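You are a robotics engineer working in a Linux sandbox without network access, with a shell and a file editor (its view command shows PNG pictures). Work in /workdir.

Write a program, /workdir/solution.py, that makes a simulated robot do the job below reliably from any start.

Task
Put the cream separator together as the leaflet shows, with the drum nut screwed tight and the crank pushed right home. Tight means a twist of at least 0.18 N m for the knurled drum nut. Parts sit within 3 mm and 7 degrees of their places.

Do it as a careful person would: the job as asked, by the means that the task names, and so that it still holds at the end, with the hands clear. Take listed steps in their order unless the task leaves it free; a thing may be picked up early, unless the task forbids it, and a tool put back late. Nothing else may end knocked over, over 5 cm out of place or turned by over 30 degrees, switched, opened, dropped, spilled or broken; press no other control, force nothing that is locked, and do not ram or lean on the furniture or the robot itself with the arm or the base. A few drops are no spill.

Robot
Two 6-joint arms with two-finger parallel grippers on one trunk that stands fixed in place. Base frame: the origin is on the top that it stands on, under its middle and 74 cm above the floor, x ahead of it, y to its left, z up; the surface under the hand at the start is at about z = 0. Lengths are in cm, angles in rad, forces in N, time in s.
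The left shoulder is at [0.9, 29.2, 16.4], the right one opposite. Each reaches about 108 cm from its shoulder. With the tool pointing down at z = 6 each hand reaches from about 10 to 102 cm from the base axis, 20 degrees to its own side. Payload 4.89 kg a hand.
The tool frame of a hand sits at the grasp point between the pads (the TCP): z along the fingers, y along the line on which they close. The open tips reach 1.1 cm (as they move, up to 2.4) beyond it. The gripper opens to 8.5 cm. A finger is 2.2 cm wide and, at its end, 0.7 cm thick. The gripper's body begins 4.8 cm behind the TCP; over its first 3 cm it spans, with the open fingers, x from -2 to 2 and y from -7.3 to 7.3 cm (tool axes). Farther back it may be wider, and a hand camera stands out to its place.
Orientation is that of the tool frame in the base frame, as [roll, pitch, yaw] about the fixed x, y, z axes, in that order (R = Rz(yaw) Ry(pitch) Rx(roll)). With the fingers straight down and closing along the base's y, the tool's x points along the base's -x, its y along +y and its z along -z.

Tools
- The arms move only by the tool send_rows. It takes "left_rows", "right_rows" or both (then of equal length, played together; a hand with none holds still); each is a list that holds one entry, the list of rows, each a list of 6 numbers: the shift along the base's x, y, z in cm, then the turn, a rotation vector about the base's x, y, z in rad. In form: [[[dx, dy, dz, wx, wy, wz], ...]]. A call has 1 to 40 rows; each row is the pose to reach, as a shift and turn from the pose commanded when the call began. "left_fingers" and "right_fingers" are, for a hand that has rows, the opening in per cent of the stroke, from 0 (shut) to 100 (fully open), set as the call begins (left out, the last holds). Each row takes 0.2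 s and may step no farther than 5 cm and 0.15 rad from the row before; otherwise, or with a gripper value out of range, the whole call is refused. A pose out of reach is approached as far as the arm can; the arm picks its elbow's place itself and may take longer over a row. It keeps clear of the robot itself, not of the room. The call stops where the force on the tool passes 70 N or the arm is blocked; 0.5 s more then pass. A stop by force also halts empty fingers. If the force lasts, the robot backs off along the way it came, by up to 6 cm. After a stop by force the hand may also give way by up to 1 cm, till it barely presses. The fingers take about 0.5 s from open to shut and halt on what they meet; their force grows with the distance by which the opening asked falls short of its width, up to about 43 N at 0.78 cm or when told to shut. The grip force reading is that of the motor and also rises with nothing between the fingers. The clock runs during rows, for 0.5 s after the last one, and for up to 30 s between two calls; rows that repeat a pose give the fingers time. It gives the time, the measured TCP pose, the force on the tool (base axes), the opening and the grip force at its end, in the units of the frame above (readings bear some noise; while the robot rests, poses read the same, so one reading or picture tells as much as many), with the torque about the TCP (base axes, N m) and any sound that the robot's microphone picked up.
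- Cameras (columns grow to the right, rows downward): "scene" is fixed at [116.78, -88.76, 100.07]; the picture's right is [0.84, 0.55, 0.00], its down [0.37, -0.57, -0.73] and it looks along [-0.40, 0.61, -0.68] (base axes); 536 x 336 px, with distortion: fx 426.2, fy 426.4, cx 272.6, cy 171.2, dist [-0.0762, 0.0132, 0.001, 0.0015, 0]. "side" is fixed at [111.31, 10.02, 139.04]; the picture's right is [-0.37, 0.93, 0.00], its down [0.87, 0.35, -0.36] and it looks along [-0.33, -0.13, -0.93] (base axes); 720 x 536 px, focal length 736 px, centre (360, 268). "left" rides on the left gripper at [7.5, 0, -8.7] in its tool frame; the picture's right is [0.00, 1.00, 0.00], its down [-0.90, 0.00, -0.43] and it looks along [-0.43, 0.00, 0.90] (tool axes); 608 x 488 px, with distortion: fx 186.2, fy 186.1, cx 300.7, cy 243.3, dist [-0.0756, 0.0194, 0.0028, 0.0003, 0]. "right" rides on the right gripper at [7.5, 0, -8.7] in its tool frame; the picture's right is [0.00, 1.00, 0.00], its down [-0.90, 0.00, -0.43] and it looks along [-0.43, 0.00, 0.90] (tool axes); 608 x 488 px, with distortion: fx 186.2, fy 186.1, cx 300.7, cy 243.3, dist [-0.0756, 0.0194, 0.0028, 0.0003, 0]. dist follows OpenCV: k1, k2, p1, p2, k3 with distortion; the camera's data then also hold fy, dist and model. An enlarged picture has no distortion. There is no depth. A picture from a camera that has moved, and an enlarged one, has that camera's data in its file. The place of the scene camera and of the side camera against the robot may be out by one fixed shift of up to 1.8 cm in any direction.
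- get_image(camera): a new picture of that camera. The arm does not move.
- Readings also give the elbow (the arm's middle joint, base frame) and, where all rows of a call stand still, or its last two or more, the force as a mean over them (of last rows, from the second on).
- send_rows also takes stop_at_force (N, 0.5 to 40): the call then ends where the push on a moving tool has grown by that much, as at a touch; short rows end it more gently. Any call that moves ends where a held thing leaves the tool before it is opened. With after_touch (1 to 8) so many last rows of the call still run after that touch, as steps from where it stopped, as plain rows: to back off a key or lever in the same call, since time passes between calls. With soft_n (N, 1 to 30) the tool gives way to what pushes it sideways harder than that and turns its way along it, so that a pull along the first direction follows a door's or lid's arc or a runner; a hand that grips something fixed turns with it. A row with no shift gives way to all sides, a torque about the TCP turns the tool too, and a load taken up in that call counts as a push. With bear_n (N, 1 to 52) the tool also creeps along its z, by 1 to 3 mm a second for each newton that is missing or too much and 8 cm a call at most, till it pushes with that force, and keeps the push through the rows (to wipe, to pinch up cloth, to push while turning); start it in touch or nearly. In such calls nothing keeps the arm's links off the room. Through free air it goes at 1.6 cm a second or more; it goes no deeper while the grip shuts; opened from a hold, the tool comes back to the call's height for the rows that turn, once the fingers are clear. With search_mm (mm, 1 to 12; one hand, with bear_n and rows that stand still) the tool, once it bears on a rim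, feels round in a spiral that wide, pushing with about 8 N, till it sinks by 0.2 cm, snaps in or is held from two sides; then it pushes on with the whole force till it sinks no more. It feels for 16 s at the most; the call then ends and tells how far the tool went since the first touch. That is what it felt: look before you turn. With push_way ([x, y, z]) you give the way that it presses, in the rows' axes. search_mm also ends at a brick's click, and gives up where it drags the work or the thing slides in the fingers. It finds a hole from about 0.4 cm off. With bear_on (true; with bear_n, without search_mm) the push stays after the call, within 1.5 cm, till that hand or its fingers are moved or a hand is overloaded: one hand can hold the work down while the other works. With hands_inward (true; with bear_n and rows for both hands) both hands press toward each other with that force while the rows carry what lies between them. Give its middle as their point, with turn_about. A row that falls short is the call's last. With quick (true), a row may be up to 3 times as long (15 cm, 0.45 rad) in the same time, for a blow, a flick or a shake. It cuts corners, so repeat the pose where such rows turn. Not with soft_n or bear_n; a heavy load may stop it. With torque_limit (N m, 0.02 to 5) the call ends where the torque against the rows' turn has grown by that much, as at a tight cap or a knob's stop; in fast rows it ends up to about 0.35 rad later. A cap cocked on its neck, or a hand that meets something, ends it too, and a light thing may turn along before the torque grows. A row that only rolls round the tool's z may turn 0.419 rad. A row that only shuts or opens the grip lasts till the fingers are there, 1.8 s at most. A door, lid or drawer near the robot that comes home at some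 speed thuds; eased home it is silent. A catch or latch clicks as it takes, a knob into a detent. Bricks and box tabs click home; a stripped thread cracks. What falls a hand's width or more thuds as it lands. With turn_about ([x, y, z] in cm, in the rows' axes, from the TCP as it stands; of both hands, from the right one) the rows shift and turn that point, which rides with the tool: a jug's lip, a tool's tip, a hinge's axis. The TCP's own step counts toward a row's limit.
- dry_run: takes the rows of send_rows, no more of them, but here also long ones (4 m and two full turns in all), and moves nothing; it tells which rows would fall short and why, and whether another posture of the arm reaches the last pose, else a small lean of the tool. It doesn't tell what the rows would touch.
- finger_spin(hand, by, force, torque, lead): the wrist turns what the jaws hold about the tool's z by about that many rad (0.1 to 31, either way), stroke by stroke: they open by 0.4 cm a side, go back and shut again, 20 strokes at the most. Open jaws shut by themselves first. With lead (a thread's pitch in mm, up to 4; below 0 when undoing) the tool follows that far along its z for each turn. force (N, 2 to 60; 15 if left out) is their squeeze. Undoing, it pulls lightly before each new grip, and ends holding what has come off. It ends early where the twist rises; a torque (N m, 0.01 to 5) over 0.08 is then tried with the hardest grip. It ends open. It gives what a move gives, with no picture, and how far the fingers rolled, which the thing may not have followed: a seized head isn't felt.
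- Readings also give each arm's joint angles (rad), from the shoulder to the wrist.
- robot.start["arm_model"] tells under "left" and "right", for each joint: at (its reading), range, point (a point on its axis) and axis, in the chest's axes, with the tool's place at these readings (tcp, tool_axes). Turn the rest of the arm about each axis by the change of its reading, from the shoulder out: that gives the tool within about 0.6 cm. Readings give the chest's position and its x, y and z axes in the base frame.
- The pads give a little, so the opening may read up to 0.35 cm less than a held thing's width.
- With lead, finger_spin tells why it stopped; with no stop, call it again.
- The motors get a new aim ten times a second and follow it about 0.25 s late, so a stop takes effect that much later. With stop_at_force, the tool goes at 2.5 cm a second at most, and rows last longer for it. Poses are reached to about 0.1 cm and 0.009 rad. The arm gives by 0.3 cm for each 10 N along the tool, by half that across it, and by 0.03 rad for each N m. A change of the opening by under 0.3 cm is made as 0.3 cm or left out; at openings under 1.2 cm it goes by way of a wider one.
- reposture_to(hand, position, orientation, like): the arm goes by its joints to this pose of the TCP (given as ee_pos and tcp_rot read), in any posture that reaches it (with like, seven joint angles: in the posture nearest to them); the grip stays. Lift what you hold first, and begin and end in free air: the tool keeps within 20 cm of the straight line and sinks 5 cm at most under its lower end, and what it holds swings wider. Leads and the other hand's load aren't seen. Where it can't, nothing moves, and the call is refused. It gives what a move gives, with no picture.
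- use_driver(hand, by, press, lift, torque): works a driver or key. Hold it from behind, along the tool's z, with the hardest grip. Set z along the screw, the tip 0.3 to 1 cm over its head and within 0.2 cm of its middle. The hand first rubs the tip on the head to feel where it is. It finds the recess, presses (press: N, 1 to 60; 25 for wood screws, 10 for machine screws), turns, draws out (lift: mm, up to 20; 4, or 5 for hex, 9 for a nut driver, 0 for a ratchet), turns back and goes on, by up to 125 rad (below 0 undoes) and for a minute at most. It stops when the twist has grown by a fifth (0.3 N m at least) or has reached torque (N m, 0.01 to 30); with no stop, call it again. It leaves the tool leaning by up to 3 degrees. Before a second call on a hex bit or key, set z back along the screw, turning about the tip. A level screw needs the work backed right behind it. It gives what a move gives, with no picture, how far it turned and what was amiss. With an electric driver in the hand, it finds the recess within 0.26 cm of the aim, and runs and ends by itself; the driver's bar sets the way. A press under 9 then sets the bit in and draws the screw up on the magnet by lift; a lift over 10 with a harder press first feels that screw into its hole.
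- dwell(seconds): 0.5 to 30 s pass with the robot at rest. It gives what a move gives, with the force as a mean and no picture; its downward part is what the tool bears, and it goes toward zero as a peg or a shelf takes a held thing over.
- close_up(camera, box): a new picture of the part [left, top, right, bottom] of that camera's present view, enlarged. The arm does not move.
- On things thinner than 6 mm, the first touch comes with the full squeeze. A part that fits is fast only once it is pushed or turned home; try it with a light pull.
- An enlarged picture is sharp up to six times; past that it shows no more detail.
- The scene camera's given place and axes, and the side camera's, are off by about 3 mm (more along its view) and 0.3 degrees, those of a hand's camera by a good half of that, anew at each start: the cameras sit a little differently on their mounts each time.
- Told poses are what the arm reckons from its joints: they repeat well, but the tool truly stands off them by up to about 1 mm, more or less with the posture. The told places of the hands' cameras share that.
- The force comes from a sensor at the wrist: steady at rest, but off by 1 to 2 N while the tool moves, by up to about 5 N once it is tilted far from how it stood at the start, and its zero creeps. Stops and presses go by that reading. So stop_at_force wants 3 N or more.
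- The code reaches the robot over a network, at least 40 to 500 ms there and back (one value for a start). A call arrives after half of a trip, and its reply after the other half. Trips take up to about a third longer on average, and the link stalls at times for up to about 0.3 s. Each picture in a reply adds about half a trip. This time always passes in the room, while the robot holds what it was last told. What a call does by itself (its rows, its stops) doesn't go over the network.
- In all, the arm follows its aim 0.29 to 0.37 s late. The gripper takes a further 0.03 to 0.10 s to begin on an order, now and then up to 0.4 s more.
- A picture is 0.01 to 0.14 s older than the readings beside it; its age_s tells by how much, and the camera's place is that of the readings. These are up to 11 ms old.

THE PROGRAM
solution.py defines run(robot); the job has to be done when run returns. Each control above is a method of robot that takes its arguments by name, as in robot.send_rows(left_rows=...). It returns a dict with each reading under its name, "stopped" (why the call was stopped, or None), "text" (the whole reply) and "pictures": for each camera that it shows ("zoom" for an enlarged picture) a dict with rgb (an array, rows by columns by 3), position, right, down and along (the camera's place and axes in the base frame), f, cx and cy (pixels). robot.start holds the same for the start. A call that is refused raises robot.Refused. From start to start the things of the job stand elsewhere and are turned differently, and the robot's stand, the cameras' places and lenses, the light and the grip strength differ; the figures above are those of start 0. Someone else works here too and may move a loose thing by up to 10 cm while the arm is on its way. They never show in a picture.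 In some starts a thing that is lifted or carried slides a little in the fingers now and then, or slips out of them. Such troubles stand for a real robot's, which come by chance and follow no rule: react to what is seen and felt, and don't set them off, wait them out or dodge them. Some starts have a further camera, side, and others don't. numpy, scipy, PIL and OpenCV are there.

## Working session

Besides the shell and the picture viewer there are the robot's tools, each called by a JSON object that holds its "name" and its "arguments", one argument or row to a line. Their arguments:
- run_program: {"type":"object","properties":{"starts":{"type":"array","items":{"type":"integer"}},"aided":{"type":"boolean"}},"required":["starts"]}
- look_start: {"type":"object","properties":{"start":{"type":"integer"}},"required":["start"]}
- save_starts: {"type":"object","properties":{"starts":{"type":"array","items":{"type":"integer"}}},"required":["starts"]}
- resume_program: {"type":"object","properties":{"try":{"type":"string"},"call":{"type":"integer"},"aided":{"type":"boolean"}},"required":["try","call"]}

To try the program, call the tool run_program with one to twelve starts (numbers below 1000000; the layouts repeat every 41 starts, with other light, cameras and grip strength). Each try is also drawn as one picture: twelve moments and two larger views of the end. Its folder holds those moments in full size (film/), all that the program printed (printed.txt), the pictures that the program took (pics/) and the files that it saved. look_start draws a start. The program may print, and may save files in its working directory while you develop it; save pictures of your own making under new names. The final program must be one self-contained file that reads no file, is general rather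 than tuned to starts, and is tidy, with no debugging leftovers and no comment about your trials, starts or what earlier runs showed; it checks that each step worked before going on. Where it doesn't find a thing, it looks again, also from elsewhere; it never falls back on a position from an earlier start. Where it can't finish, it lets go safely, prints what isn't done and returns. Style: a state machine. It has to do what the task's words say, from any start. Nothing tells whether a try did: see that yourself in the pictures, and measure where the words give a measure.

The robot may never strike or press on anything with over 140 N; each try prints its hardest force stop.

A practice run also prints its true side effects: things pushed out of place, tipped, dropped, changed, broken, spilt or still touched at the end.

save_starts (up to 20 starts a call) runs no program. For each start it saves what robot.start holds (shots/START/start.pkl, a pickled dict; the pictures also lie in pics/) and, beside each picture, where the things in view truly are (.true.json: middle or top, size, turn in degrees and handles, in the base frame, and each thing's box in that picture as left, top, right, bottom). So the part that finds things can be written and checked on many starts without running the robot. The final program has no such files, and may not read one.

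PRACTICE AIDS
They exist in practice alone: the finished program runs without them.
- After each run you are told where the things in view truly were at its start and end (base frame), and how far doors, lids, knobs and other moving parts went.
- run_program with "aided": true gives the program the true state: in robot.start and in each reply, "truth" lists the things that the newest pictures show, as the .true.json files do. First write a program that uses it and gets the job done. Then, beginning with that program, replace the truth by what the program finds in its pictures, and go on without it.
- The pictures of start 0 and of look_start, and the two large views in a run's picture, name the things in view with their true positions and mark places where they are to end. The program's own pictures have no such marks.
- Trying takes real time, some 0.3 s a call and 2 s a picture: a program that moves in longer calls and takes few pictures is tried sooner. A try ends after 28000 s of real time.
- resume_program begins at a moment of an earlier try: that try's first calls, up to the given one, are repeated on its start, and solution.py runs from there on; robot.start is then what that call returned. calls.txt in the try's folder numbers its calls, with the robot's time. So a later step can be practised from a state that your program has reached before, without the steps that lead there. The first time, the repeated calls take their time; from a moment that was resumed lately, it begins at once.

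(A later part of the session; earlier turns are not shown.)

```bash
cd /workdir/dev; cat d_arm.py e_hand.py g_plan.py
```

```text
# -------------------------------------------------------------------- arms

class Arm:
    """An arm's kinematics, from the model that the robot gives."""

    JOINTS = [0, 1, 3, 4, 5, 6]

    def __init__(self, start, side):
        model = start["arm_model"][side]
        chest = Pose(start["chest position"], np.transpose(start["chest axes"]))
        self.home = np.array(model["at"])[self.JOINTS]
        self.low, self.high = np.array(model["range"])[self.JOINTS].T
        self.points = chest(np.array(model["point"])[self.JOINTS])
        self.axes = unit(np.array(model["axis"])[self.JOINTS]) @ chest.R.T
        axes = Rotation.from_matrix(np.transpose(model["tool_axes"])).as_matrix()
        self.tool = chest @ Pose(model["tcp"], axes)

    def chain(self, joints):
        """The joints' points and axes, and the tool's pose."""
        R, shift, points, axes = np.eye(3), np.zeros(3), [], []
        for point, axis, angle in zip(self.points, self.axes, joints - self.home):
            points.append(R @ point + shift)
            axes.append(R @ axis)
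            R = R @ turn(axis * angle)
            shift = points[-1] - R @ point
        return np.array(points), np.array(axes), Pose(shift, R) @ self.tool

    def solve(self, goal, seed=None):
        """Joint angles for a pose of the tool, with the elbow up, or None."""
        if seed is None:
            upright_goal = Pose(goal.p - 24 * goal.axis - 24 * Z, swing(goal.axis, -Z) @ goal.R)
            seed = self.home.copy()
            swung = heading(upright_goal.p - self.points[0]) - heading(self.tool.p - self.points[0])
            seed[0] += swung * self.axes[0, 2]
            seed[5] += (upright_goal.yaw - self.tool.yaw - swung) * self.axes[5, 2]
        joints = np.array(seed, float)
        for _ in range(25):
            points, axes, tool = self.chain(joints)
            error = np.r_[(goal.p - tool.p) / 30, cv2.Rodrigues(goal.R @ tool.R.T)[0].ravel()]
            if np.abs(error).max() < 1e-3:
                joints[5] = wrap(joints[5])
                inside = (joints > self.low + 0.06).all() and (joints < self.high - 0.06).all()
                sound = joints[2] > 0.35 and np.sin(joints[4]) * np.sign(self.home[4]) > 0.3
                return joints if inside and sound else None
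            J = np.c_[np.cross(axes, tool.p - points) / 30, axes].T
            step = np.linalg.solve(J.T @ J + 1e-4 * np.eye(6), J.T @ error)
            joints += step / max(1.0, np.abs(step).max() / 0.5)
        return None

    def links(self, joints):
        """Spheres (middles, radii) that cover the arm from its shoulder to the gripper's body."""
        (base, shoulder, elbow, wrist1, wrist2, flange), _, tool = self.chain(joints)
        side = unit(shoulder - base)
        forearm, wrist3 = elbow - 13.1 * side, flange - 10 * tool.axis
        capsules = [(base, shoulder + 2 * side, 6), (shoulder, elbow, 5), (elbow + side, forearm + 2 * side, 5.5),
                    (forearm, wrist1, 3.9), (wrist1, wrist2, 4.3), (wrist2, wrist3, 4.3),
                    (wrist3 - 2 * tool.axis, flange, 4.3)]
        spheres = np.vstack([np.c_[np.linspace(a, b, n), np.full(n, radius)] for a, b, radius in capsules
                             for n in [int(np.linalg.norm(b - a) / 2.5) + 2]])
        return spheres[:, :3], spheres[:, 3]



class Hand:
    """One arm with its gripper and camera."""

    def __init__(self, link, side):
        self.link, self.side = link, side
        start = link.robot.start
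        self.arm = Arm(start, side)
        picture = start["pictures"][side]
        self.lens = float(picture["f"]), np.array([picture["cx"], picture["cy"]]), np.array(picture["rgb"].shape[1::-1])
        self.mount = self.pose.inv() @ View(picture).camera
        self.correction = Pose()  # of the camera's place on its mount
        self.held = None  # the thing in the fingers
        self.hold = Pose()  # its pose in the tool's frame

    def reading(self, name):
        return np.array(self.link.last[f"{self.side}_{name}"], float)

    @property
    def pose(self):
        return Pose(self.reading("ee_pos"), Rotation.from_euler("xyz", self.reading("tcp_rot")).as_matrix())

    @property
    def joints(self):
        return self.reading("joint angles")[Arm.JOINTS]

    @property
    def opening(self):
        return float(self.reading("gripper_width"))

    @property
    def force(self):
        return self.reading("mean force" if f"{self.side}_mean force" in self.link.last else "contact_force")

    @property
    def camera(self):
        return self.pose @ self.mount @ self.correction

    @property
    def load(self):
        """The pose of the held thing."""
        return self.pose @ self.hold

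    def play(self, poses, opening=None, **options):
        """Sends poses as rows. Gives why the hand stopped early, or None."""
        if opening is not None:
            options[f"{self.side}_fingers"] = float(np.clip(opening / 8.5 * 100, 0, 100))
        start = self.pose
        while poses:
            rows = []
            for pose in poses[:40]:
                w = rotvec_of(pose.R @ start.R.T)
                if rows and np.linalg.norm(w) > 2.9:
                    break
                rows.append([float(v) for v in np.r_[pose.p - start.p, w]])
            stopped = self.link.call("send_rows", **{f"{self.side}_rows": [rows]}, **options)["stopped"]
            if stopped:
                return stopped
            poses, start = poses[len(rows):], poses[len(rows) - 1]
        return None

    def move(self, *legs, step=4.0, opening=None, **options):
        """Goes through legs, each a pose or a list of poses, easing off at the end of each."""
        poses, here = [], self.pose
        for leg in legs:
            poses += eased([here] + (leg if isinstance(leg, list) else [leg]), step)
            here = poses[-1]
        return self.play(poses + [here], opening, **options)

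    def creep(self, goal, way, marks=(), force=4.0):
        """Goes to goal against the direction way till the tool meets something; slowly at the end and at marks."""
        left = float((self.pose.p - goal.p) @ way)
        poses = eased([self.pose, goal.shifted(way * left)], 0.6)
        while left > 0:
            slow = min(abs(left - mark) for mark in (0, *marks))
            left = max(left - np.clip(slow - 0.35, 0.1, 0.45), 0)
            poses.append(goal.shifted(way * left))
        return self.play(poses + [goal], stop_at_force=force)

    def bear(self, way, force, rows=5, **options):
        """Presses along way with this force."""
        return self.play([self.pose] * rows, bear_n=force, push_way=[float(v) for v in way], **options)

    def fingers(self, opening):
        return self.play([self.pose] * 3, opening)

    def look(self, points, margin=1.0):
        """An enlarged picture that takes in these points."""
        f, centre, size = self.lens
        q = self.camera.inv()(np.atleast_2d(points))
        depth = np.maximum(q[:, 2:], 3.0)
        pixels, pad = centre + f * q[:, :2] / depth, f * margin / depth
        low, high = np.clip((pixels - pad).min(axis=0), 0, size), np.clip((pixels + pad).max(axis=0), 0, size)
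        half = size / 2 * np.clip(((high - low) / size).max(), 1 / 6, 1)
        middle = np.clip((low + high) / 2, half, size - half)
        box = [int(round(v)) for v in np.r_[middle - half, middle + half]]
        view = View(self.link.call("close_up", camera=self.side, box=box)["pictures"]["zoom"], self.correction)
        view.blinds = [(gripper(self.opening), self.pose)]
        return view


def pointing_down(position, yaw=0.0):
    return Pose(position, turn(Z * yaw) @ DOWN)


def eased(path, step, turn_step=0.13):
    """Poses for rows along a path, with short rows at both ends."""
    lengths = [max(np.linalg.norm(b.p - a.p) / step, np.linalg.norm(rotvec_of(b.R @ a.R.T)) / turn_step, 1e-6)
               for a, b in zip(path, path[1:])]
    marks = np.r_[0, np.cumsum(lengths)]
    for count in range(1, 400):
        speeds = np.minimum(np.minimum(np.arange(count) + 1, count - np.arange(count)) * 0.34, 1)
        if speeds.sum() >= marks[-1]:
            break
    poses = []
    for mark in np.cumsum(speeds) / speeds.sum() * marks[-1]:
        i = min(np.searchsorted(marks, mark), len(lengths)) - 1
        poses.append(path[i].toward(path[i + 1], (mark - marks[i]) / lengths[i]))
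    return poses


class Link:
    """The connection to the robot; keeps the newest readings."""

    def __init__(self, robot):
        self.robot, self.last = robot, robot.start

    def call(self, control, **arguments):
        reply = getattr(self.robot, control)(**arguments)
        self.last = reply if "left_ee_pos" in reply else {**self.last, **reply}
        return reply


# ---------------------------------------------------------------- planning

STEEPEST = np.radians(76)  # the tool's greatest lean from the vertical


class Space:
    """The room that the things and the other arm leave to a hand."""

    def __init__(self, hand, other_arm, other_joints, things):
        self.hand, self.arm = hand, hand.arm
        self.slabs = [(thing.pose, thing.shape.pieces[0]) for thing in things if thing.part in (tray, mat)]
        clouds = [thing.points[thing.shape.points[:, 2] > 1] if thing.part in (tray, mat) else thing.points
                  for thing in things if thing.part is not leaflet]
        solid = np.vstack([*clouds, -100 * Z])
        paper = np.vstack([*[thing.points[::3] for thing in things if thing.part is leaflet], -100 * Z])
        self.points = np.vstack([solid, paper])
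        self.tree, self.solid, self.paper = cKDTree(self.points), cKDTree(solid), cKDTree(paper)
        self.other, self.other_radii = other_arm.links(other_joints)
        hand_points = other_arm.chain(other_joints)[2](gripper(8.5).points[::100])
        self.other = np.vstack([self.other, hand_points])
        self.other_radii = np.r_[self.other_radii, np.ones(len(hand_points))]

    def floor(self, points, margin=0.3):
        """The height of the bench, the tray or the mat under each point."""
        height = np.zeros(len(points))
        for pose, slab in self.slabs:
            local = pose.inv()(points)[:, :2]
            inside = ((local > slab.low[:2] - margin) & (local < slab.high[:2] + margin)).all(axis=1)
            height[inside] = slab.high[2]
        return height

    def headroom(self, points):
        """How far the lowest of these points is over what lies under it."""
        low = points[points[:, 2] < points[:, 2].min() + 1]
        return float((low[:, 2] - self.floor(low)).min())

    def gripper_room(self, tool, opening):
        """The least distance from the gripper to a thing, up to 1."""
        shape = gripper(opening)
        near = tool.inv()(self.points[self.tree.query_ball_point(tool(shape.middle), shape.radius + 1)])
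        near = near[((near > shape.hull.min(axis=0) - 1) & (near < shape.hull.max(axis=0) + 1)).all(axis=1)]
        return float(shape.distance(Pose(), near).min(initial=1.0))

    def room(self, points):
        """The least distance from these points to a thing, the bench or the other arm, up to 3."""
        things = self.tree.query(points, distance_upper_bound=3)[0].min()
        arm = (np.linalg.norm(points[::12, None] - self.other, axis=2) - self.other_radii).min() - 3
        return min(things, self.headroom(points), arm, 3.0)

    def arm_room(self, joints):
        """The least room round the arm's links. The upper arm can't always keep wholly clear of the leaflet."""
        middles, radii = self.arm.links(joints)
        other = (np.linalg.norm(middles[:, None] - self.other, axis=2) - self.other_radii).min(axis=1) - 3
        paper = self.paper.query(middles)[0] - radii
        paper = np.where(radii >= 5, np.maximum(paper, 3.5 + 0.4 * paper), paper + 0.5)
        return float(min(paper.min(), (np.min([self.solid.query(middles)[0], other, middles[:, 2] - 0.8], axis=0) - radii).min()))

    def posture(self, tool, shifts, sweep=0.0):
        """The joints for a pose that the arm can take and leave by these shifts, and what the posture costs; or None."""
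        joints = self.arm.solve(tool)
        if joints is None or joints[5] + sweep > self.arm.high[5] - 0.1:
            return None
        shifted = [self.arm.solve(tool.shifted(shift), joints) for shift in shifts]
        if any(other is None for other in shifted):
            return None
        room = min(self.arm_room(other) for other in [joints, *shifted])
        spare = np.minimum(joints - self.arm.low, self.arm.high - joints).min()
        stretch = crowding(joints[2] - 0.35, 0.5) + crowding(abs(np.sin(joints[4])) - 0.3, 0.3)
        return (joints, crowding(room, 4) + crowding(spare, 0.5) + stretch) if room > 0.5 else None


def crowding(room, wanted):
    """What it costs to have less room than wanted."""
    return 3 * max(1 - room / wanted, 0) ** 2


def lean_of(tool):
    return np.pi - tool.tilt


class Plan:
    """A pose for the tool, with the joints for it, the grip used and what it all costs."""

    def __init__(self, cost, tool, joints, grip):
        self.cost, self.tool, self.joints, self.grip = cost, tool, joints, grip


def plan_release(space, grip, hold, poses, back, joints, sweep=0.0, good=0.0):
    """The best of these poses in which to let a held thing go. It comes to them from back (a vector) away."""
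    tools = [pose @ hold.inv() for pose in poses]
    start, best = space.arm.chain(joints)[2], None
    tools.sort(key=lambda tool: np.linalg.norm(rotvec_of(tool.R @ start.R.T)))
    for tool in tools:
        if lean_of(tool) > STEEPEST or space.headroom(tool(gripper(grip.open).hull)) < 0.05:
            continue
        posture = space.posture(tool, [back + 2 * Z, 5 * grip.way_out(tool)], sweep)
        if posture is None:
            continue
        cost = posture[1] + 0.08 * np.abs(posture[0] - joints).sum() + 0.3 * lean_of(tool)
        if best and cost >= best.cost:
            continue
        shifts = [0.3 * unit(back), 0.35 * back, 0.7 * back, back, 3 * grip.way_out(tool)]
        room = min(space.gripper_room(tool.shifted(shift), grip.open) for shift in shifts)
        cost += crowding(room, 0.5)
        if room > 0.08 and (best is None or cost < best.cost):
            best = Plan(cost, tool, posture[0], grip)
            if cost < good:
                break
    return best


def plan_seating(space, grip, hold, step, machine, joints, good=0.0):
    """How to bring a held part to its place on the machine (a pose). One that is to be turned is held end on."""
    if step.sweep and hold.axis[2] > -0.99:
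        return None
    seat = machine @ step.seat.shifted(step.way * step.drop)
    poses = [seat @ Pose(R=turn(Z * yaw)) for yaw in np.arange(0, FULL - 0.01, step.part.period or np.pi / 8)]
    return plan_release(space, grip, hold, poses, machine.R @ step.way * (step.travel - step.drop), joints, step.sweep, good)


def free_spots(space, thing, bench):
    """Bare places on the bench (the outline of what is known of it) with room for this thing, nearest first."""
    low, high = bench.min(axis=0), bench.max(axis=0)
    spots = np.stack(np.meshgrid(np.arange(low[0], high[0], 2), np.arange(low[1], high[1], 2), [0]), -1).reshape(-1, 3)
    planes, reach = ConvexHull(bench).equations, min(thing.shape.radius, 4)
    spots = spots[((spots[:, :2] @ planes[:, :2].T + planes[:, 2]) < 1).all(axis=1) & (space.floor(spots, reach + 1) == 0)]
    room = cKDTree(space.points[:, :2]).query(spots[:, :2])[0] - reach
    cost = 0.05 * np.linalg.norm(spots - thing.middle, axis=1) + 3 * np.maximum(1 - room / 7, 0) ** 2
    return [spots[i] for i in np.argsort(cost) if room[i] > 2][:12:4]


def plan_set_down(space, grip, hold, part, spots, joints, good=0.0):
    """Where to put a held thing down so that it comes to rest the right way up, or as near to that as can be."""
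    for rank, R in enumerate(part.rests):
        fingers = R @ hold.R[2]
        excess = max(np.arccos(np.clip(-fingers[2], -1, 1)) - np.radians(58), 0)
        if excess and part in (stopper, crank):
            continue
        R = turn(unit(np.cross(fingers, -Z)) * excess) @ R
        for spot in spots:
            poses = [resting(part.shape, turn(Z * yaw) @ R, 0.15) for yaw in np.arange(12) * FULL / 12]
            poses = [pose.shifted(spot - pose(part.shape.middle) * [1, 1, 0]) for pose in poses]
            plan = plan_release(space, grip, hold, poses, 3 * Z, joints, good=good)
            if plan:
                plan.cost += 3 * excess + 3 * bool(rank)
                return plan
    return None


def plan_grasp(space, thing, grips, onward):
    """The best way to take a thing. onward gives the cost of what follows from a plan and its hold, or None."""
    pose, options = thing.pose, []
    if thing.part.period == 0 and pose.tilt > 0.05:
        pose = pose @ Pose(R=turn(Z * heading(np.cross(pose.R.T @ Z, Z))))
    for grip in grips:
        for cost, local in grip.holds:
            tool = pose @ local
            if lean_of(tool) < STEEPEST - 0.25 and abs(tool.R[2, 1]) < 0.45:
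                options.append((cost + lean_of(tool) ** 2 + 2 * abs(tool.R[2, 1]), tool, grip))
    best, points = None, thing.points
    for cost, tool, grip in sorted(options, key=lambda option: option[0]):
        if best and cost + 0.25 >= best.cost:
            break
        if min(space.headroom(tool(gripper(w).hull)) for w in (grip.open, grip.width)) < 0.04:
            continue
        out = grip.way_out(tool)
        if min(gripper(grip.open).distance(tool.shifted(out * d), points).min() for d in (0, 1, 2.5)) < 0.03:
            continue
        room = min(space.gripper_room(tool.shifted(shift), grip.open) for shift in (0 * out, 2 * out, 4 * out, 2.5 * Z))
        cost += crowding(room, 1.0)
        posture = None if room < 0.12 or (best and cost >= best.cost) else space.posture(tool, [6 * Z, 6 * out])
        if posture is None:
            continue
        cost += posture[1] + 0.05 * abs(posture[0][5] - space.hand.joints[5])
        plan = Plan(cost, tool, posture[0], grip)
        more = None if best and cost >= best.cost else onward(plan, tool.inv() @ pose)
        if more is not None and (best is None or cost + more < best.cost):
            best = plan
            best.cost += more
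    return best


def plan_route(space, goal, opening, joints=None):
    """Legs that take the hand, and what it holds, up, across and down to goal by the lowest clear way; or None."""
    hand, arm = space.hand, space.arm
    joints = arm.solve(goal, joints)
    body = gripper(max(opening, hand.opening)).points[::7]
    if hand.held:
        body = np.vstack([body, hand.hold(hand.held.shape.points[::3])])

    def corners(pose, seed):
        for rise in (0, 2, 4.5, 8, 12, 17, 23, 30) if seed is not None else ():
            corner = pose.shifted(Z * rise)
            seed = arm.solve(corner, seed)
            if seed is None or (rise and space.arm_room(seed) < 0):
                return
            if space.room(corner(body)) > 0.5:
                yield rise, corner, seed

    def across(first, last):
        (_, a, from_joints), (_, b, to_joints) = first, last
        count = int(max(np.linalg.norm(b.p - a.p) / 2, np.abs(to_joints - from_joints).max() / 0.15)) + 2
        between = np.linspace(from_joints, to_joints, count + 1)[1:-1]
        poses = [arm.chain(joints)[2] for joints in between]
        for i in sorted(range(len(poses)), key=lambda i: (i % 4, abs(i - count / 2))):
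            from_ends = min(np.linalg.norm(poses[i].p - end.p) + 8 * np.linalg.norm(rotvec_of(poses[i].R @ end.R.T))
                            for end in (a, b))
            if space.room(poses[i](body)) < min(0.4 + 0.3 * from_ends, 2) or space.arm_room(between[i]) < 0.3:
                return None
        return [*poses, b]

    pairs = itertools.product(corners(hand.pose, hand.joints), corners(goal, joints))
    for first, last in sorted(pairs, key=lambda pair: pair[0][0] + pair[1][0]):
        path = across(first, last)
        if path:
            return [first[1]] * (first[0] > 0) + [path] + [goal] * (last[0] > 0)
    return None
```

```bash
cd /workdir/dev; cat h_job.py
```

```text
# --------------------------------------------------------------- the job

State = enum.Enum("State", "SURVEY CHOOSE SEARCH APPROACH LOOSEN GRIP SET_DOWN CARRY AIM INSERT TIGHTEN RELEASE "
                           "PUSH_HOME CHECK FINISH END")

SIDES = {"left": 1, "right": -1}
AREAS = {"left": np.array([(16, -3), (82, 58)]), "right": np.array([(16, -60), (82, 3)])}
SEEN = 0.33  # the share of a part's edges that a close look must confirm
TRIES = 8  # for each step
TIGHT = 0.3  # N m
THREAD = 1.5  # mm a turn


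class Job:
    """The state machine. Each state is a method that gives the next state."""

    def __init__(self, robot):
        self.link = Link(robot)
        self.hands = [Hand(self.link, side) for side in ("right", "left")]
        self.hand = self.hands[0]
        self.fixtures, self.loose = [], []
        self.machine = None  # the stand with what has been put on it
        self.bench = None  # points (x, y) that are known to be on the bench
        self.done = 0  # steps of the leaflet
        self.tries, self.searches, self.misses, self.shunned = 0, 0, 0, []
        self.target, self.plan = None, None

    def run(self):
        state = State.SURVEY
        while state is not State.END:
            try:
                state = getattr(self, state.name.lower())()
            except self.link.robot.Refused as refusal:
                print("The robot refused a call:", refusal)
                state = State.END if state is State.FINISH else State.FINISH

    # ---- helpers

    @property
    def step(self):
        return STEPS[self.done]

    @property
    def way(self):
        """The direction from which the present part comes to its place."""
        return self.machine.pose.R @ self.step.way

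    def space(self, hand=None, without=None):
        """The room round a hand, less a thing and the pedestal that it lies on."""
        hand, left_out = hand or self.hand, [None, without, without and self.pedestal_under(without)]
        things = [thing for thing in [*self.fixtures, self.machine, *self.loose] if thing not in left_out]
        other = self.hands[hand is self.hands[0]]
        return Space(hand, other.arm, other.joints if hand is self.hand else other.arm.solve(self.parking(other)), things)

    def travel(self, goal, opening=None, joints=None):
        """Takes the working hand to a pose by a clear way. Tells whether it got there."""
        hand = self.hand
        legs = plan_route(self.space(), goal, opening or 0.0, joints)
        if legs is None:
            return False
        hand.move(*legs, step=3.0 if hand.held else 4.5, opening=opening)
        return np.linalg.norm(hand.pose.p - goal.p) < 1 and np.linalg.norm(rotvec_of(goal.R @ hand.pose.R.T)) < 0.1

    def parking(self, hand):
        return pointing_down((42, 58 * SIDES[hand.side], 42))

    def use(self, hand):
        """Parks the working hand, if it is another, and works with this one from now on."""
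        if hand is not self.hand:
            self.travel(self.parking(self.hand))
            self.hand = hand

    def overlook(self, shift=(0, 0)):
        """Pictures of the working hand's half of the bench, from two places."""
        side, sights = SIDES[self.hand.side], []
        for x, y, middle in ((57, 32, 30), (53, 9, 13)):
            if self.travel(pointing_down((x + shift[0], (y + shift[1]) * side, 42)), 8.5):
                sights.append([self.hand.look([[x + a, middle * side + y + b, 0] for a in (-15.5, 15.5) for b in (-18, 18)], 0)
                               for x in (33.5, 64) for y in (-17.5, 17.5)])
        return sights

    def calibrate_camera(self):
        """Looks at the bare stand from all round to learn how the working hand's camera sits."""
        views = []
        for height, yaw in ((27, -2), (15, -2), (15, 0), (27, 0), (27, 2), (15, 2)):
            if self.travel(pointing_down(self.machine.pose.p + Z * height, yaw), 8.5):
                views.append(self.hand.look(self.machine.points, 0.5))
        self.machine.pose, self.hand.correction = calibrate(STAND, self.machine.pose, views)

    def missing(self):
        """The parts that are still to be put on and whose places aren't known."""
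        wanted = [step.part for step in STEPS[self.done:]]
        for thing in self.loose:
            if thing.part in wanted:
                wanted.remove(thing.part)
        return wanted

    def retry(self, why):
        """Begins the step anew with empty fingers."""
        print(f"{self.step.part.name}: {why}")
        self.hand.held = None
        self.tries += 1
        return State.CHOOSE if self.tries < TRIES else State.FINISH

    def holds(self):
        """Whether the fingers still stand as wide as the part."""
        return abs(self.hand.opening - self.plan.grip.width) < 0.3

    def lost(self):
        self.hand.held = None
        self.hand.move(self.hand.pose.shifted(Z * 3), step=1.5)
        return self.retry("it has left the fingers")

    def best_grasp(self, hand, thing, grips=None):
        """The best way for a hand to take a thing: straight to its place, or else to put it down anew."""
        space = self.space(hand, without=thing)
        spots = free_spots(space, thing, self.bench)

        def onward(plan, hold):
            cost = 1.5 * sum(np.linalg.norm(rotvec_of(plan.tool.R @ R.T)) < 0.5 for R in self.shunned)
            if grips:
                return cost
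            seating = plan_seating(space, plan.grip, hold, self.step, self.machine.pose, plan.joints, good=0.5)
            if seating:
                return cost + seating.cost
            down = plan_set_down(space, plan.grip, hold, thing.part, spots, plan.joints, good=1.5)
            return down and cost + down.cost + 4

        return plan_grasp(space, thing, grips or thing.part.grips, onward)

    def pedestal_under(self, thing):
        return next((fixture for fixture in self.fixtures if fixture.part is pedestal and thing.part is seal
                     and np.linalg.norm((fixture.pose.p - thing.pose.p)[:2]) < 1.2), None)

    def measure(self, thing):
        """Looks closely at a thing under the hand and notes its pose. Tells whether it is there."""
        hand, space = self.hand, self.space(without=thing)
        others = [(other.shape, other.pose) for other in [*self.fixtures, self.machine, *self.loose]
                  if other is not thing and other.part is not leaflet
                  and np.linalg.norm(other.middle - thing.middle) < other.shape.radius + thing.shape.radius + 4]
        views, spin = [hand.look(thing.points, 1.2)], 0.1 * bool(thing.part.period)
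        fit = fit_shape(thing.shape, thing.pose, views, (0.5, 0.5, 0.1, 0.1, 0.1, spin), others, WIDE, thing.pose.R)
        if fit.support < SEEN * 0.7:
            return False
        levels = [*space.floor(fit.pose(thing.shape.hull)), 1.7 if thing.part in (seal, disc, brass_cone) else 0.0]
        rest = min(levels, key=lambda height: abs(height - fit.pose.p[2]))
        if fit.pose.tilt < 0.06 and abs(rest - fit.pose.p[2]) < 0.4:
            flat = Pose(fit.pose.p + views[0].rays(views[0].project(fit.pose.p)) * (rest - fit.pose.p[2])
                        / views[0].rays(views[0].project(fit.pose.p))[2], swing(fit.pose.axis, Z) @ fit.pose.R)
            level_fit = fit_shape(thing.shape, flat, views, (0.2, 0.2, 0.02, 0, 0, spin), others)
            if level_fit.support > max(fit.support - 0.07, SEEN):
                thing.pose, plug = level_fit.pose, self.pedestal_under(thing)
                if plug:
                    plug.pose = fit_shape(PEDESTAL, plug.pose, views, (0.3, 0.3, 0, 0, 0, 0), [(SEAL, thing.pose)]).pose
                return True
        for yaw in (1.2, -1.2, 0.6, -0.6):
            aside = hand.pose.turned(turn(Z * yaw), thing.middle)
            joints = hand.arm.solve(aside, hand.joints)
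            if joints is not None and self.travel(aside, joints=joints):
                views.append(hand.look(fit.pose(thing.shape.hull), 1.0))
                break
        fit = fit_shape(thing.shape, fit.pose, views, (0.4, 0.4, 0.4, 0.1, 0.1, spin), others, WIDE, fit.pose.R)
        thing.pose = fit.pose
        return fit.support > SEEN

    def stand_off(self, plan, thing, distance):
        """Takes the open hand to where its finger tips are this far short of the thing."""
        out = plan.grip.way_out(plan.tool)
        inside = (thing.points @ out).max() - (plan.tool(gripper(plan.grip.open).hull) @ out).min()
        return self.travel(plan.tool.shifted(out * (min(inside, 3.5) + distance)), plan.grip.open, plan.joints)

    def reach_for(self, plan, thing):
        """Brings the open fingers round a thing. Tells whether they got there."""
        hand, out = self.hand, plan.grip.way_out(plan.tool)
        if not self.stand_off(plan, thing, 1.0):
            return False
        hand.creep(plan.tool, out)
        if np.linalg.norm(hand.pose.p - plan.tool.p) < 0.2:
            return True
        hand.move(hand.pose.shifted(out * 3), step=1.5)
        return False

    def let_go(self, distance):
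        """Opens the fingers and draws them off."""
        hand, grip = self.hand, self.plan.grip
        hand.fingers(grip.open)
        hand.held = None
        hand.move(hand.pose.shifted(grip.way_out(hand.pose) * distance), step=2.0)

    # ---- states

    def survey(self):
        """Finds the stand, learns both cameras' places on it, and finds all other things."""
        right, left = self.hands
        self.hand = left
        self.use(right)
        for shift in ((0, 0), (-6, -5), (5, 6)):
            sights = {}
            for hand in self.hands:
                self.use(hand)
                sights[hand] = self.overlook(shift)
            middle = [TopView(views[-1]) for views in sights.values() if views]
            self.fixtures = find([leaflet], [(middle, np.array([(20, -20), (48, 30)]))], (), FIXTURE_ROUNDS)
            found = find([stand], [(middle, np.array([(30, -20), (75, 32)]))], self.fixtures)
            if found:
                break
        else:
            return State.FINISH
        self.machine, halves = found[0], []
        for hand in (left, right):
            self.use(hand)
            self.calibrate_camera()
            for view in itertools.chain(*sights[hand]):
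                view.camera = view.camera @ hand.correction
            halves.append(([TopView(views) for views in sights[hand]], AREAS[hand.side]))
        for part, (views, _), area in zip((mat, tray), halves, ([(35, 15), (70, 55)], [(25, -50), (55, -10)])):
            self.fixtures += find([part], [(views, np.array(area))], self.fixtures, FIXTURE_ROUNDS)
        self.fixtures += [Thing(pedestal, thing.pose) for thing in self.fixtures if thing.part is tray]
        self.loose = find(self.missing(), halves, [*self.fixtures, self.machine])
        self.bench = np.vstack([thing.pose(thing.shape.hull)[:, :2] for thing in [*self.fixtures, self.machine, *self.loose]
                                if thing.part is not leaflet])
        return State.CHOOSE

    def choose(self):
        """Picks the thing, the hand and the grasp for the present step."""
        things = [thing for thing in self.loose if thing.part is self.step.part]
        if not things:
            return State.SEARCH
        options = []
        for thing in sorted(things, key=lambda thing: thing.pose.tilt + 0.01 * np.linalg.norm(thing.middle - self.machine.middle)):
            for hand in sorted(self.hands, key=lambda hand: -SIDES[hand.side] * thing.middle[1]):
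                cost = 0.5 * (hand is not self.hand) + 0.04 * max(-SIDES[hand.side] * thing.middle[1], 0)
                plan = None if options and cost + 1 > min(options)[0] else self.best_grasp(hand, thing)
                if plan:
                    options.append((cost + plan.cost, len(options), hand, thing, plan))
            if options and min(options)[0] < 2:
                break
        if not options:
            self.loose.remove(things[0])
            return self.retry("no way to take it")
        _, _, hand, self.target, self.plan = min(options)
        self.use(hand)
        return State.APPROACH

    def search(self):
        """Looks over the bench again, each time from other places, for what is gone or has been moved."""
        shift = ((0, 0), (-7, -6), (6, 5), (7, -7), (-6, 6))[self.searches % 5]
        self.searches += 1
        for hand in sorted(self.hands, key=lambda hand: hand is not self.hand):
            self.use(hand)
            views, area = [TopView(views) for views in self.overlook(shift)], AREAS[hand.side]
            for thing in list(self.loose):
                fit = fit_shape(thing.shape, thing.pose, views, (0.1, 0.1, 0.1, 0.03, 0.03, 0.03),
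                                [(self.machine.shape, self.machine.pose)], (0.15, 0.07))
                if fit.count > 60 and fit.support < 0.6 * thing.support:
                    self.loose.remove(thing)
            self.loose += find(self.missing(), [(views, area)], [*self.fixtures, self.machine, *self.loose])
            if any(thing.part is self.step.part for thing in self.loose):
                return State.CHOOSE
        return self.retry("not found")

    def approach(self):
        """Goes over the thing, looks whether and just how it lies there, and plans the grasp anew."""
        thing, plan = self.target, self.plan
        if not self.stand_off(plan, thing, 3.5):
            self.shunned.append(plan.tool.R)
            return self.retry("no way to it")
        if not self.measure(thing):
            self.loose.remove(thing)
            return self.retry("it isn't where it was")
        self.plan = self.best_grasp(self.hand, thing)
        if self.plan is None:
            return self.retry("no way to take it")
        if self.pedestal_under(thing) and self.seal_gap() < 0.8:
            return State.LOOSEN
        return State.GRIP

    def seal_gap(self):
        """The gap between the seal and its pedestal's plug, where the finger is to go in."""
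        ring, plug = self.target, self.pedestal_under(self.target)
        return 0.46 + (ring.pose.p - plug.pose.p) @ self.pinch_side()

    def pinch_side(self):
        closing = self.plan.tool.R[:, 1]
        return closing * np.sign(closing @ (self.plan.tool.p - self.target.pose.p))

    def loosen(self):
        """Shifts the seal on its pedestal, so that a finger fits inside it."""
        hand, ring = self.hand, self.target
        shift = self.pinch_side() * (0.94 - self.seal_gap())
        across = self.best_grasp(hand, ring, [SEAL_ACROSS])
        if across is None or not self.reach_for(across, ring):
            return self.retry("no way to shift it")
        hand.fingers(SEAL_ACROSS.ask)
        hand.move(hand.pose.shifted(shift), step=0.5)
        hand.fingers(SEAL_ACROSS.open)
        hand.move(hand.pose.shifted(Z * 3), step=2.0)
        ring.pose = ring.pose.shifted(shift)
        self.tries += 1
        return State.APPROACH if self.tries < TRIES else State.FINISH

    def grip(self):
        """Takes the thing and lifts it clear."""
        hand, thing, plan = self.hand, self.target, self.plan
        self.loose.remove(thing)
        reached = self.reach_for(plan, thing)
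        if reached:
            hand.fingers(plan.grip.ask)
        if not reached or not self.holds():
            if reached:
                self.let_go(4)
            self.loose.append(thing)
            self.shunned.append(plan.tool.R)
            return self.retry("the fingers missed it")
        hand.held, hand.hold = thing, hand.pose.inv() @ thing.pose
        hand.move(hand.pose.shifted(Z * 2.5), step=1.0)
        return State.CARRY if self.holds() else self.lost()

    def carry(self):
        """Brings the part before its place, if it can go there as it is held."""
        hand, step = self.hand, self.step
        plan = plan_seating(self.space(), self.plan.grip, hand.hold, step, self.machine.pose, hand.joints)
        if plan is None:
            return State.SET_DOWN
        self.plan = plan
        arrived = self.travel(plan.tool.shifted(self.way * (step.travel - step.drop + 0.5)), joints=plan.joints)
        if not self.holds():
            return self.lost()
        return State.AIM if arrived else State.SET_DOWN

    def set_down(self):
        """Puts the part on a free spot, to take it anew."""
        hand, thing, space = self.hand, self.hand.held, self.space()
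        thing.pose = hand.load
        plan = plan_set_down(space, self.plan.grip, hand.hold, thing.part, free_spots(space, thing, self.bench), hand.joints)
        if plan is None or not self.travel(plan.tool.shifted(Z * 2), joints=plan.joints):
            return State.FINISH if self.holds() else self.lost()
        aimed = plan.tool @ hand.hold
        if not self.holds() or not self.see_load():
            return self.lost()
        hand.creep((aimed @ hand.hold.inv()).shifted(-Z * 0.4), Z, force=3.0)
        thing.pose = hand.load
        self.let_go(5)
        self.loose.append(thing)
        return self.retry("put down to be taken anew")

    def see_load(self):
        """Looks how the held thing sits in the fingers. Tells whether it shows there."""
        hand, thing = self.hand, self.hand.held
        views, best = [hand.look(hand.load(thing.shape.hull), 0.9)], Fit(hand.load)
        tool, pads = hand.pose, hand.pose(Z * (tip_reach(hand.opening) - 0.5))
        for shift, angle in [(0, 0), (0.6, 0), (0, 0.2), (0, -0.2), (1.2, 0), (0.6, 0.4), (0.6, -0.4)]:
            start = hand.load.shifted(-Z * shift).turned(turn(tool.R[:, 1] * angle), pads)
            fit = fit_shape(thing.shape, start, views, (0.3, 0.1, 0.2, 0.04, 0.1, 0.06), frame=tool.R)
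            best = fit if fit.support > best.support + 0.03 else best
            if best.support > SEEN * 1.5:
                break
        hand.hold = tool.inv() @ best.pose
        return best.support > SEEN * 0.8

    def aim(self):
        """Looks at the part and the machine, and sets the part right before its place."""
        hand, step, machine = self.hand, self.step, self.machine
        if not self.see_load():
            return State.SET_DOWN
        top = machine.points[np.linalg.norm(machine.points - hand.load.p, axis=1) < 16]
        fit = fit_shape(machine.shape, machine.pose, [hand.look(top, 0.5)], (0.25, 0.25, 0.03, 0, 0, 0.01),
                        [(hand.held.shape, hand.load)])
        if fit.support > SEEN * 0.7:
            machine.pose = fit.pose
        seat = machine.pose @ step.seat.shifted(step.way * step.drop)
        spin = heading(seat.R.T @ hand.load.R[:, 0])
        spin -= wrap(spin, step.part.period) if step.part.period else 0.0
        goal = seat @ Pose(R=turn(Z * spin)) @ hand.hold.inv()
        if np.linalg.norm(rotvec_of(goal.R @ self.plan.tool.R.T)) > 0.15:
            return State.CARRY
        self.plan.tool = goal
        return State.INSERT

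    def short(self):
        """How far the held part is from where it is to be let go."""
        return float((self.hand.load.p - (self.plan.tool @ self.hand.hold).p) @ self.way)

    def insert(self):
        """Lowers the part by feel, and presses it home."""
        hand, step, way = self.hand, self.step, self.way
        goal = self.plan.tool.shifted(-way * 0.25)
        hand.creep(goal, way, [step.mouth - step.drop + 0.25])
        if step.part is drum and 0.3 < self.short() < 1.2:
            self.turn_onto_spindle()
        elif self.short() > 0.3 and self.holds():
            hand.bear(-way, 8, search_mm=3)
            if self.short() > 0.3:
                hand.creep(goal.shifted(hand.pose.p - goal.p - way * ((hand.pose.p - goal.p) @ way)), way, force=6.0)
        if not self.holds():
            return self.lost()
        if self.short() > 0.3:
            hand.move(hand.pose.shifted(way * (step.travel - step.drop - self.short())), step=1.5)
            self.misses += 1
            print(f"{step.part.name}: it doesn't go on")
            return State.AIM if self.misses % 3 else State.SET_DOWN
        if step.press:
            hand.bear(-way, step.press)
        return State.TIGHTEN if step.part is nut else State.RELEASE

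    def turn_onto_spindle(self):
        """Turns the drum bottom under a light push till its square socket drops onto the spindle."""
        hand = self.hand
        for _ in range(6):
            start = hand.pose
            hand.play([start.turned(turn(-Z * 0.04 * (i + 1))) for i in range(8)], bear_n=5, torque_limit=0.1)
            if self.short() < 0.65 or not self.holds():
                break
        hand.move(hand.pose.turned(turn(Z * 0.05)))
        hand.bear(-Z, 8)

    def tighten(self):
        """Starts the nut on its thread, then spins it down till it is tight."""
        hand, start = self.hand, self.hand.pose
        hand.play([start.turned(turn(-Z * 0.14 * (i + 1))) for i in range(27)], bear_n=5, torque_limit=0.15)
        for _ in range(5):
            reply = self.link.call("finger_spin", hand=hand.side, by=14, force=25, torque=TIGHT, lead=THREAD)
            if "torque asked" in reply["text"]:
                break
        hand.held = None
        hand.move(hand.pose.shifted(Z * 3), step=2.0)
        return State.CHECK

    def release(self):
        self.let_go(5)
        return State.PUSH_HOME if self.step.part is crank else State.CHECK

    def push_home(self):
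        """Pushes the crank onto its shaft with the shut fingers."""
        hand, way = self.hand, self.way
        hub = (self.machine.pose @ self.step.seat)(X * 2.4)
        space, options = self.space(), []
        for lean, flip in itertools.product((0.0, 0.4, 0.8), (1, -1)):
            along, across = unit(-Z - way * np.tan(lean)), flip * np.cross(Z, way)
            R = np.c_[np.cross(across, along), across, along]
            corner = np.array([-1.1 * np.sign(R[:, 0] @ way), 0, tip_reach(0) - 0.4 * (lean == 0)])
            tool = Pose(hub - R @ corner, R)
            posture = space.posture(tool, [way * 4])
            if posture and space.gripper_room(tool, 0.0) > 0.5:
                options.append(Plan(posture[1] + abs(lean - 0.4), tool, posture[0], None))
        plan = min(options, key=lambda option: option.cost, default=None)
        self.loose.append(Thing(crank, self.machine.pose @ self.step.seat.shifted(X * self.step.drop)))
        arrived = plan and self.travel(plan.tool.shifted(way * (self.step.drop + 1.2)), 0.0, plan.joints)
        self.loose.pop()
        if arrived:
            hand.creep(plan.tool.shifted(-way * 0.5), way, [1.5], force=5.0)
            for force in (10, 20, 30, 40, 50):
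                hand.bear(-way, force)
            hand.move(hand.pose.shifted(way * 2), step=1.5)
        return State.CHECK

    def check(self):
        """Looks whether the part sits in its place."""
        hand, step, machine = self.hand, self.step, self.machine
        seat = machine.pose @ step.seat
        if step.part.period and (self.plan.tool @ hand.hold).R[:, 0] @ seat.R[:, 0] < 0:
            seat = seat @ Pose(R=turn(Z * np.pi))
        view, others = hand.look(seat(step.part.shape.hull), 1.2), [(machine.shape, machine.pose)]
        free = np.r_[0.08 + 0.15 * step.way, 0.02, 0.02, 0.03 * bool(step.part.period)]
        fit = fit_shape(step.part.shape, seat, [view], free, others, frame=machine.pose.R)
        if fit.support > SEEN * 0.8 and np.linalg.norm(fit.pose.p - seat.p) < 0.28:
            machine.shape = machine.shape.joined(step.part.shape, step.seat)
            self.done, self.tries, self.misses, self.shunned = self.done + 1, 0, 0, []
            return State.CHOOSE if self.done < len(STEPS) else State.FINISH
        fits = [fit_shape(step.part.shape, seat.shifted(self.way * out), [view], (0.3, 0.3, 0.3, 0.1, 0.1, 0.05), others)
                for out in np.arange(0, step.travel, 0.6)]
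        fit = max(fits, key=lambda fit: fit.support)
        if fit.support > SEEN:
            self.loose.append(Thing(step.part, fit.pose, fit.support))
        return self.retry("it doesn't sit in its place")

    def finish(self):
        """Lets go of what is held, takes the hands away and tells what isn't done."""
        hand = self.hand
        if hand.held:
            lowest = hand.load(hand.held.shape.hull)[:, 2].min()
            hand.creep(hand.pose.shifted(-Z * lowest), Z, force=3.0)
            self.let_go(6)
        self.travel(self.parking(hand))
        left = [step.part.name for step in STEPS[self.done:]]
        print("Not put on: " + ", ".join(left) if left else "The separator is put together.")
        return State.END


WIDE = (0.4, 0.2, 0.1, 0.05, 0.025)
FIXTURE_ROUNDS = ((False, 0.25), (True, 0.2))


def run(robot):
    Job(robot).run()
```

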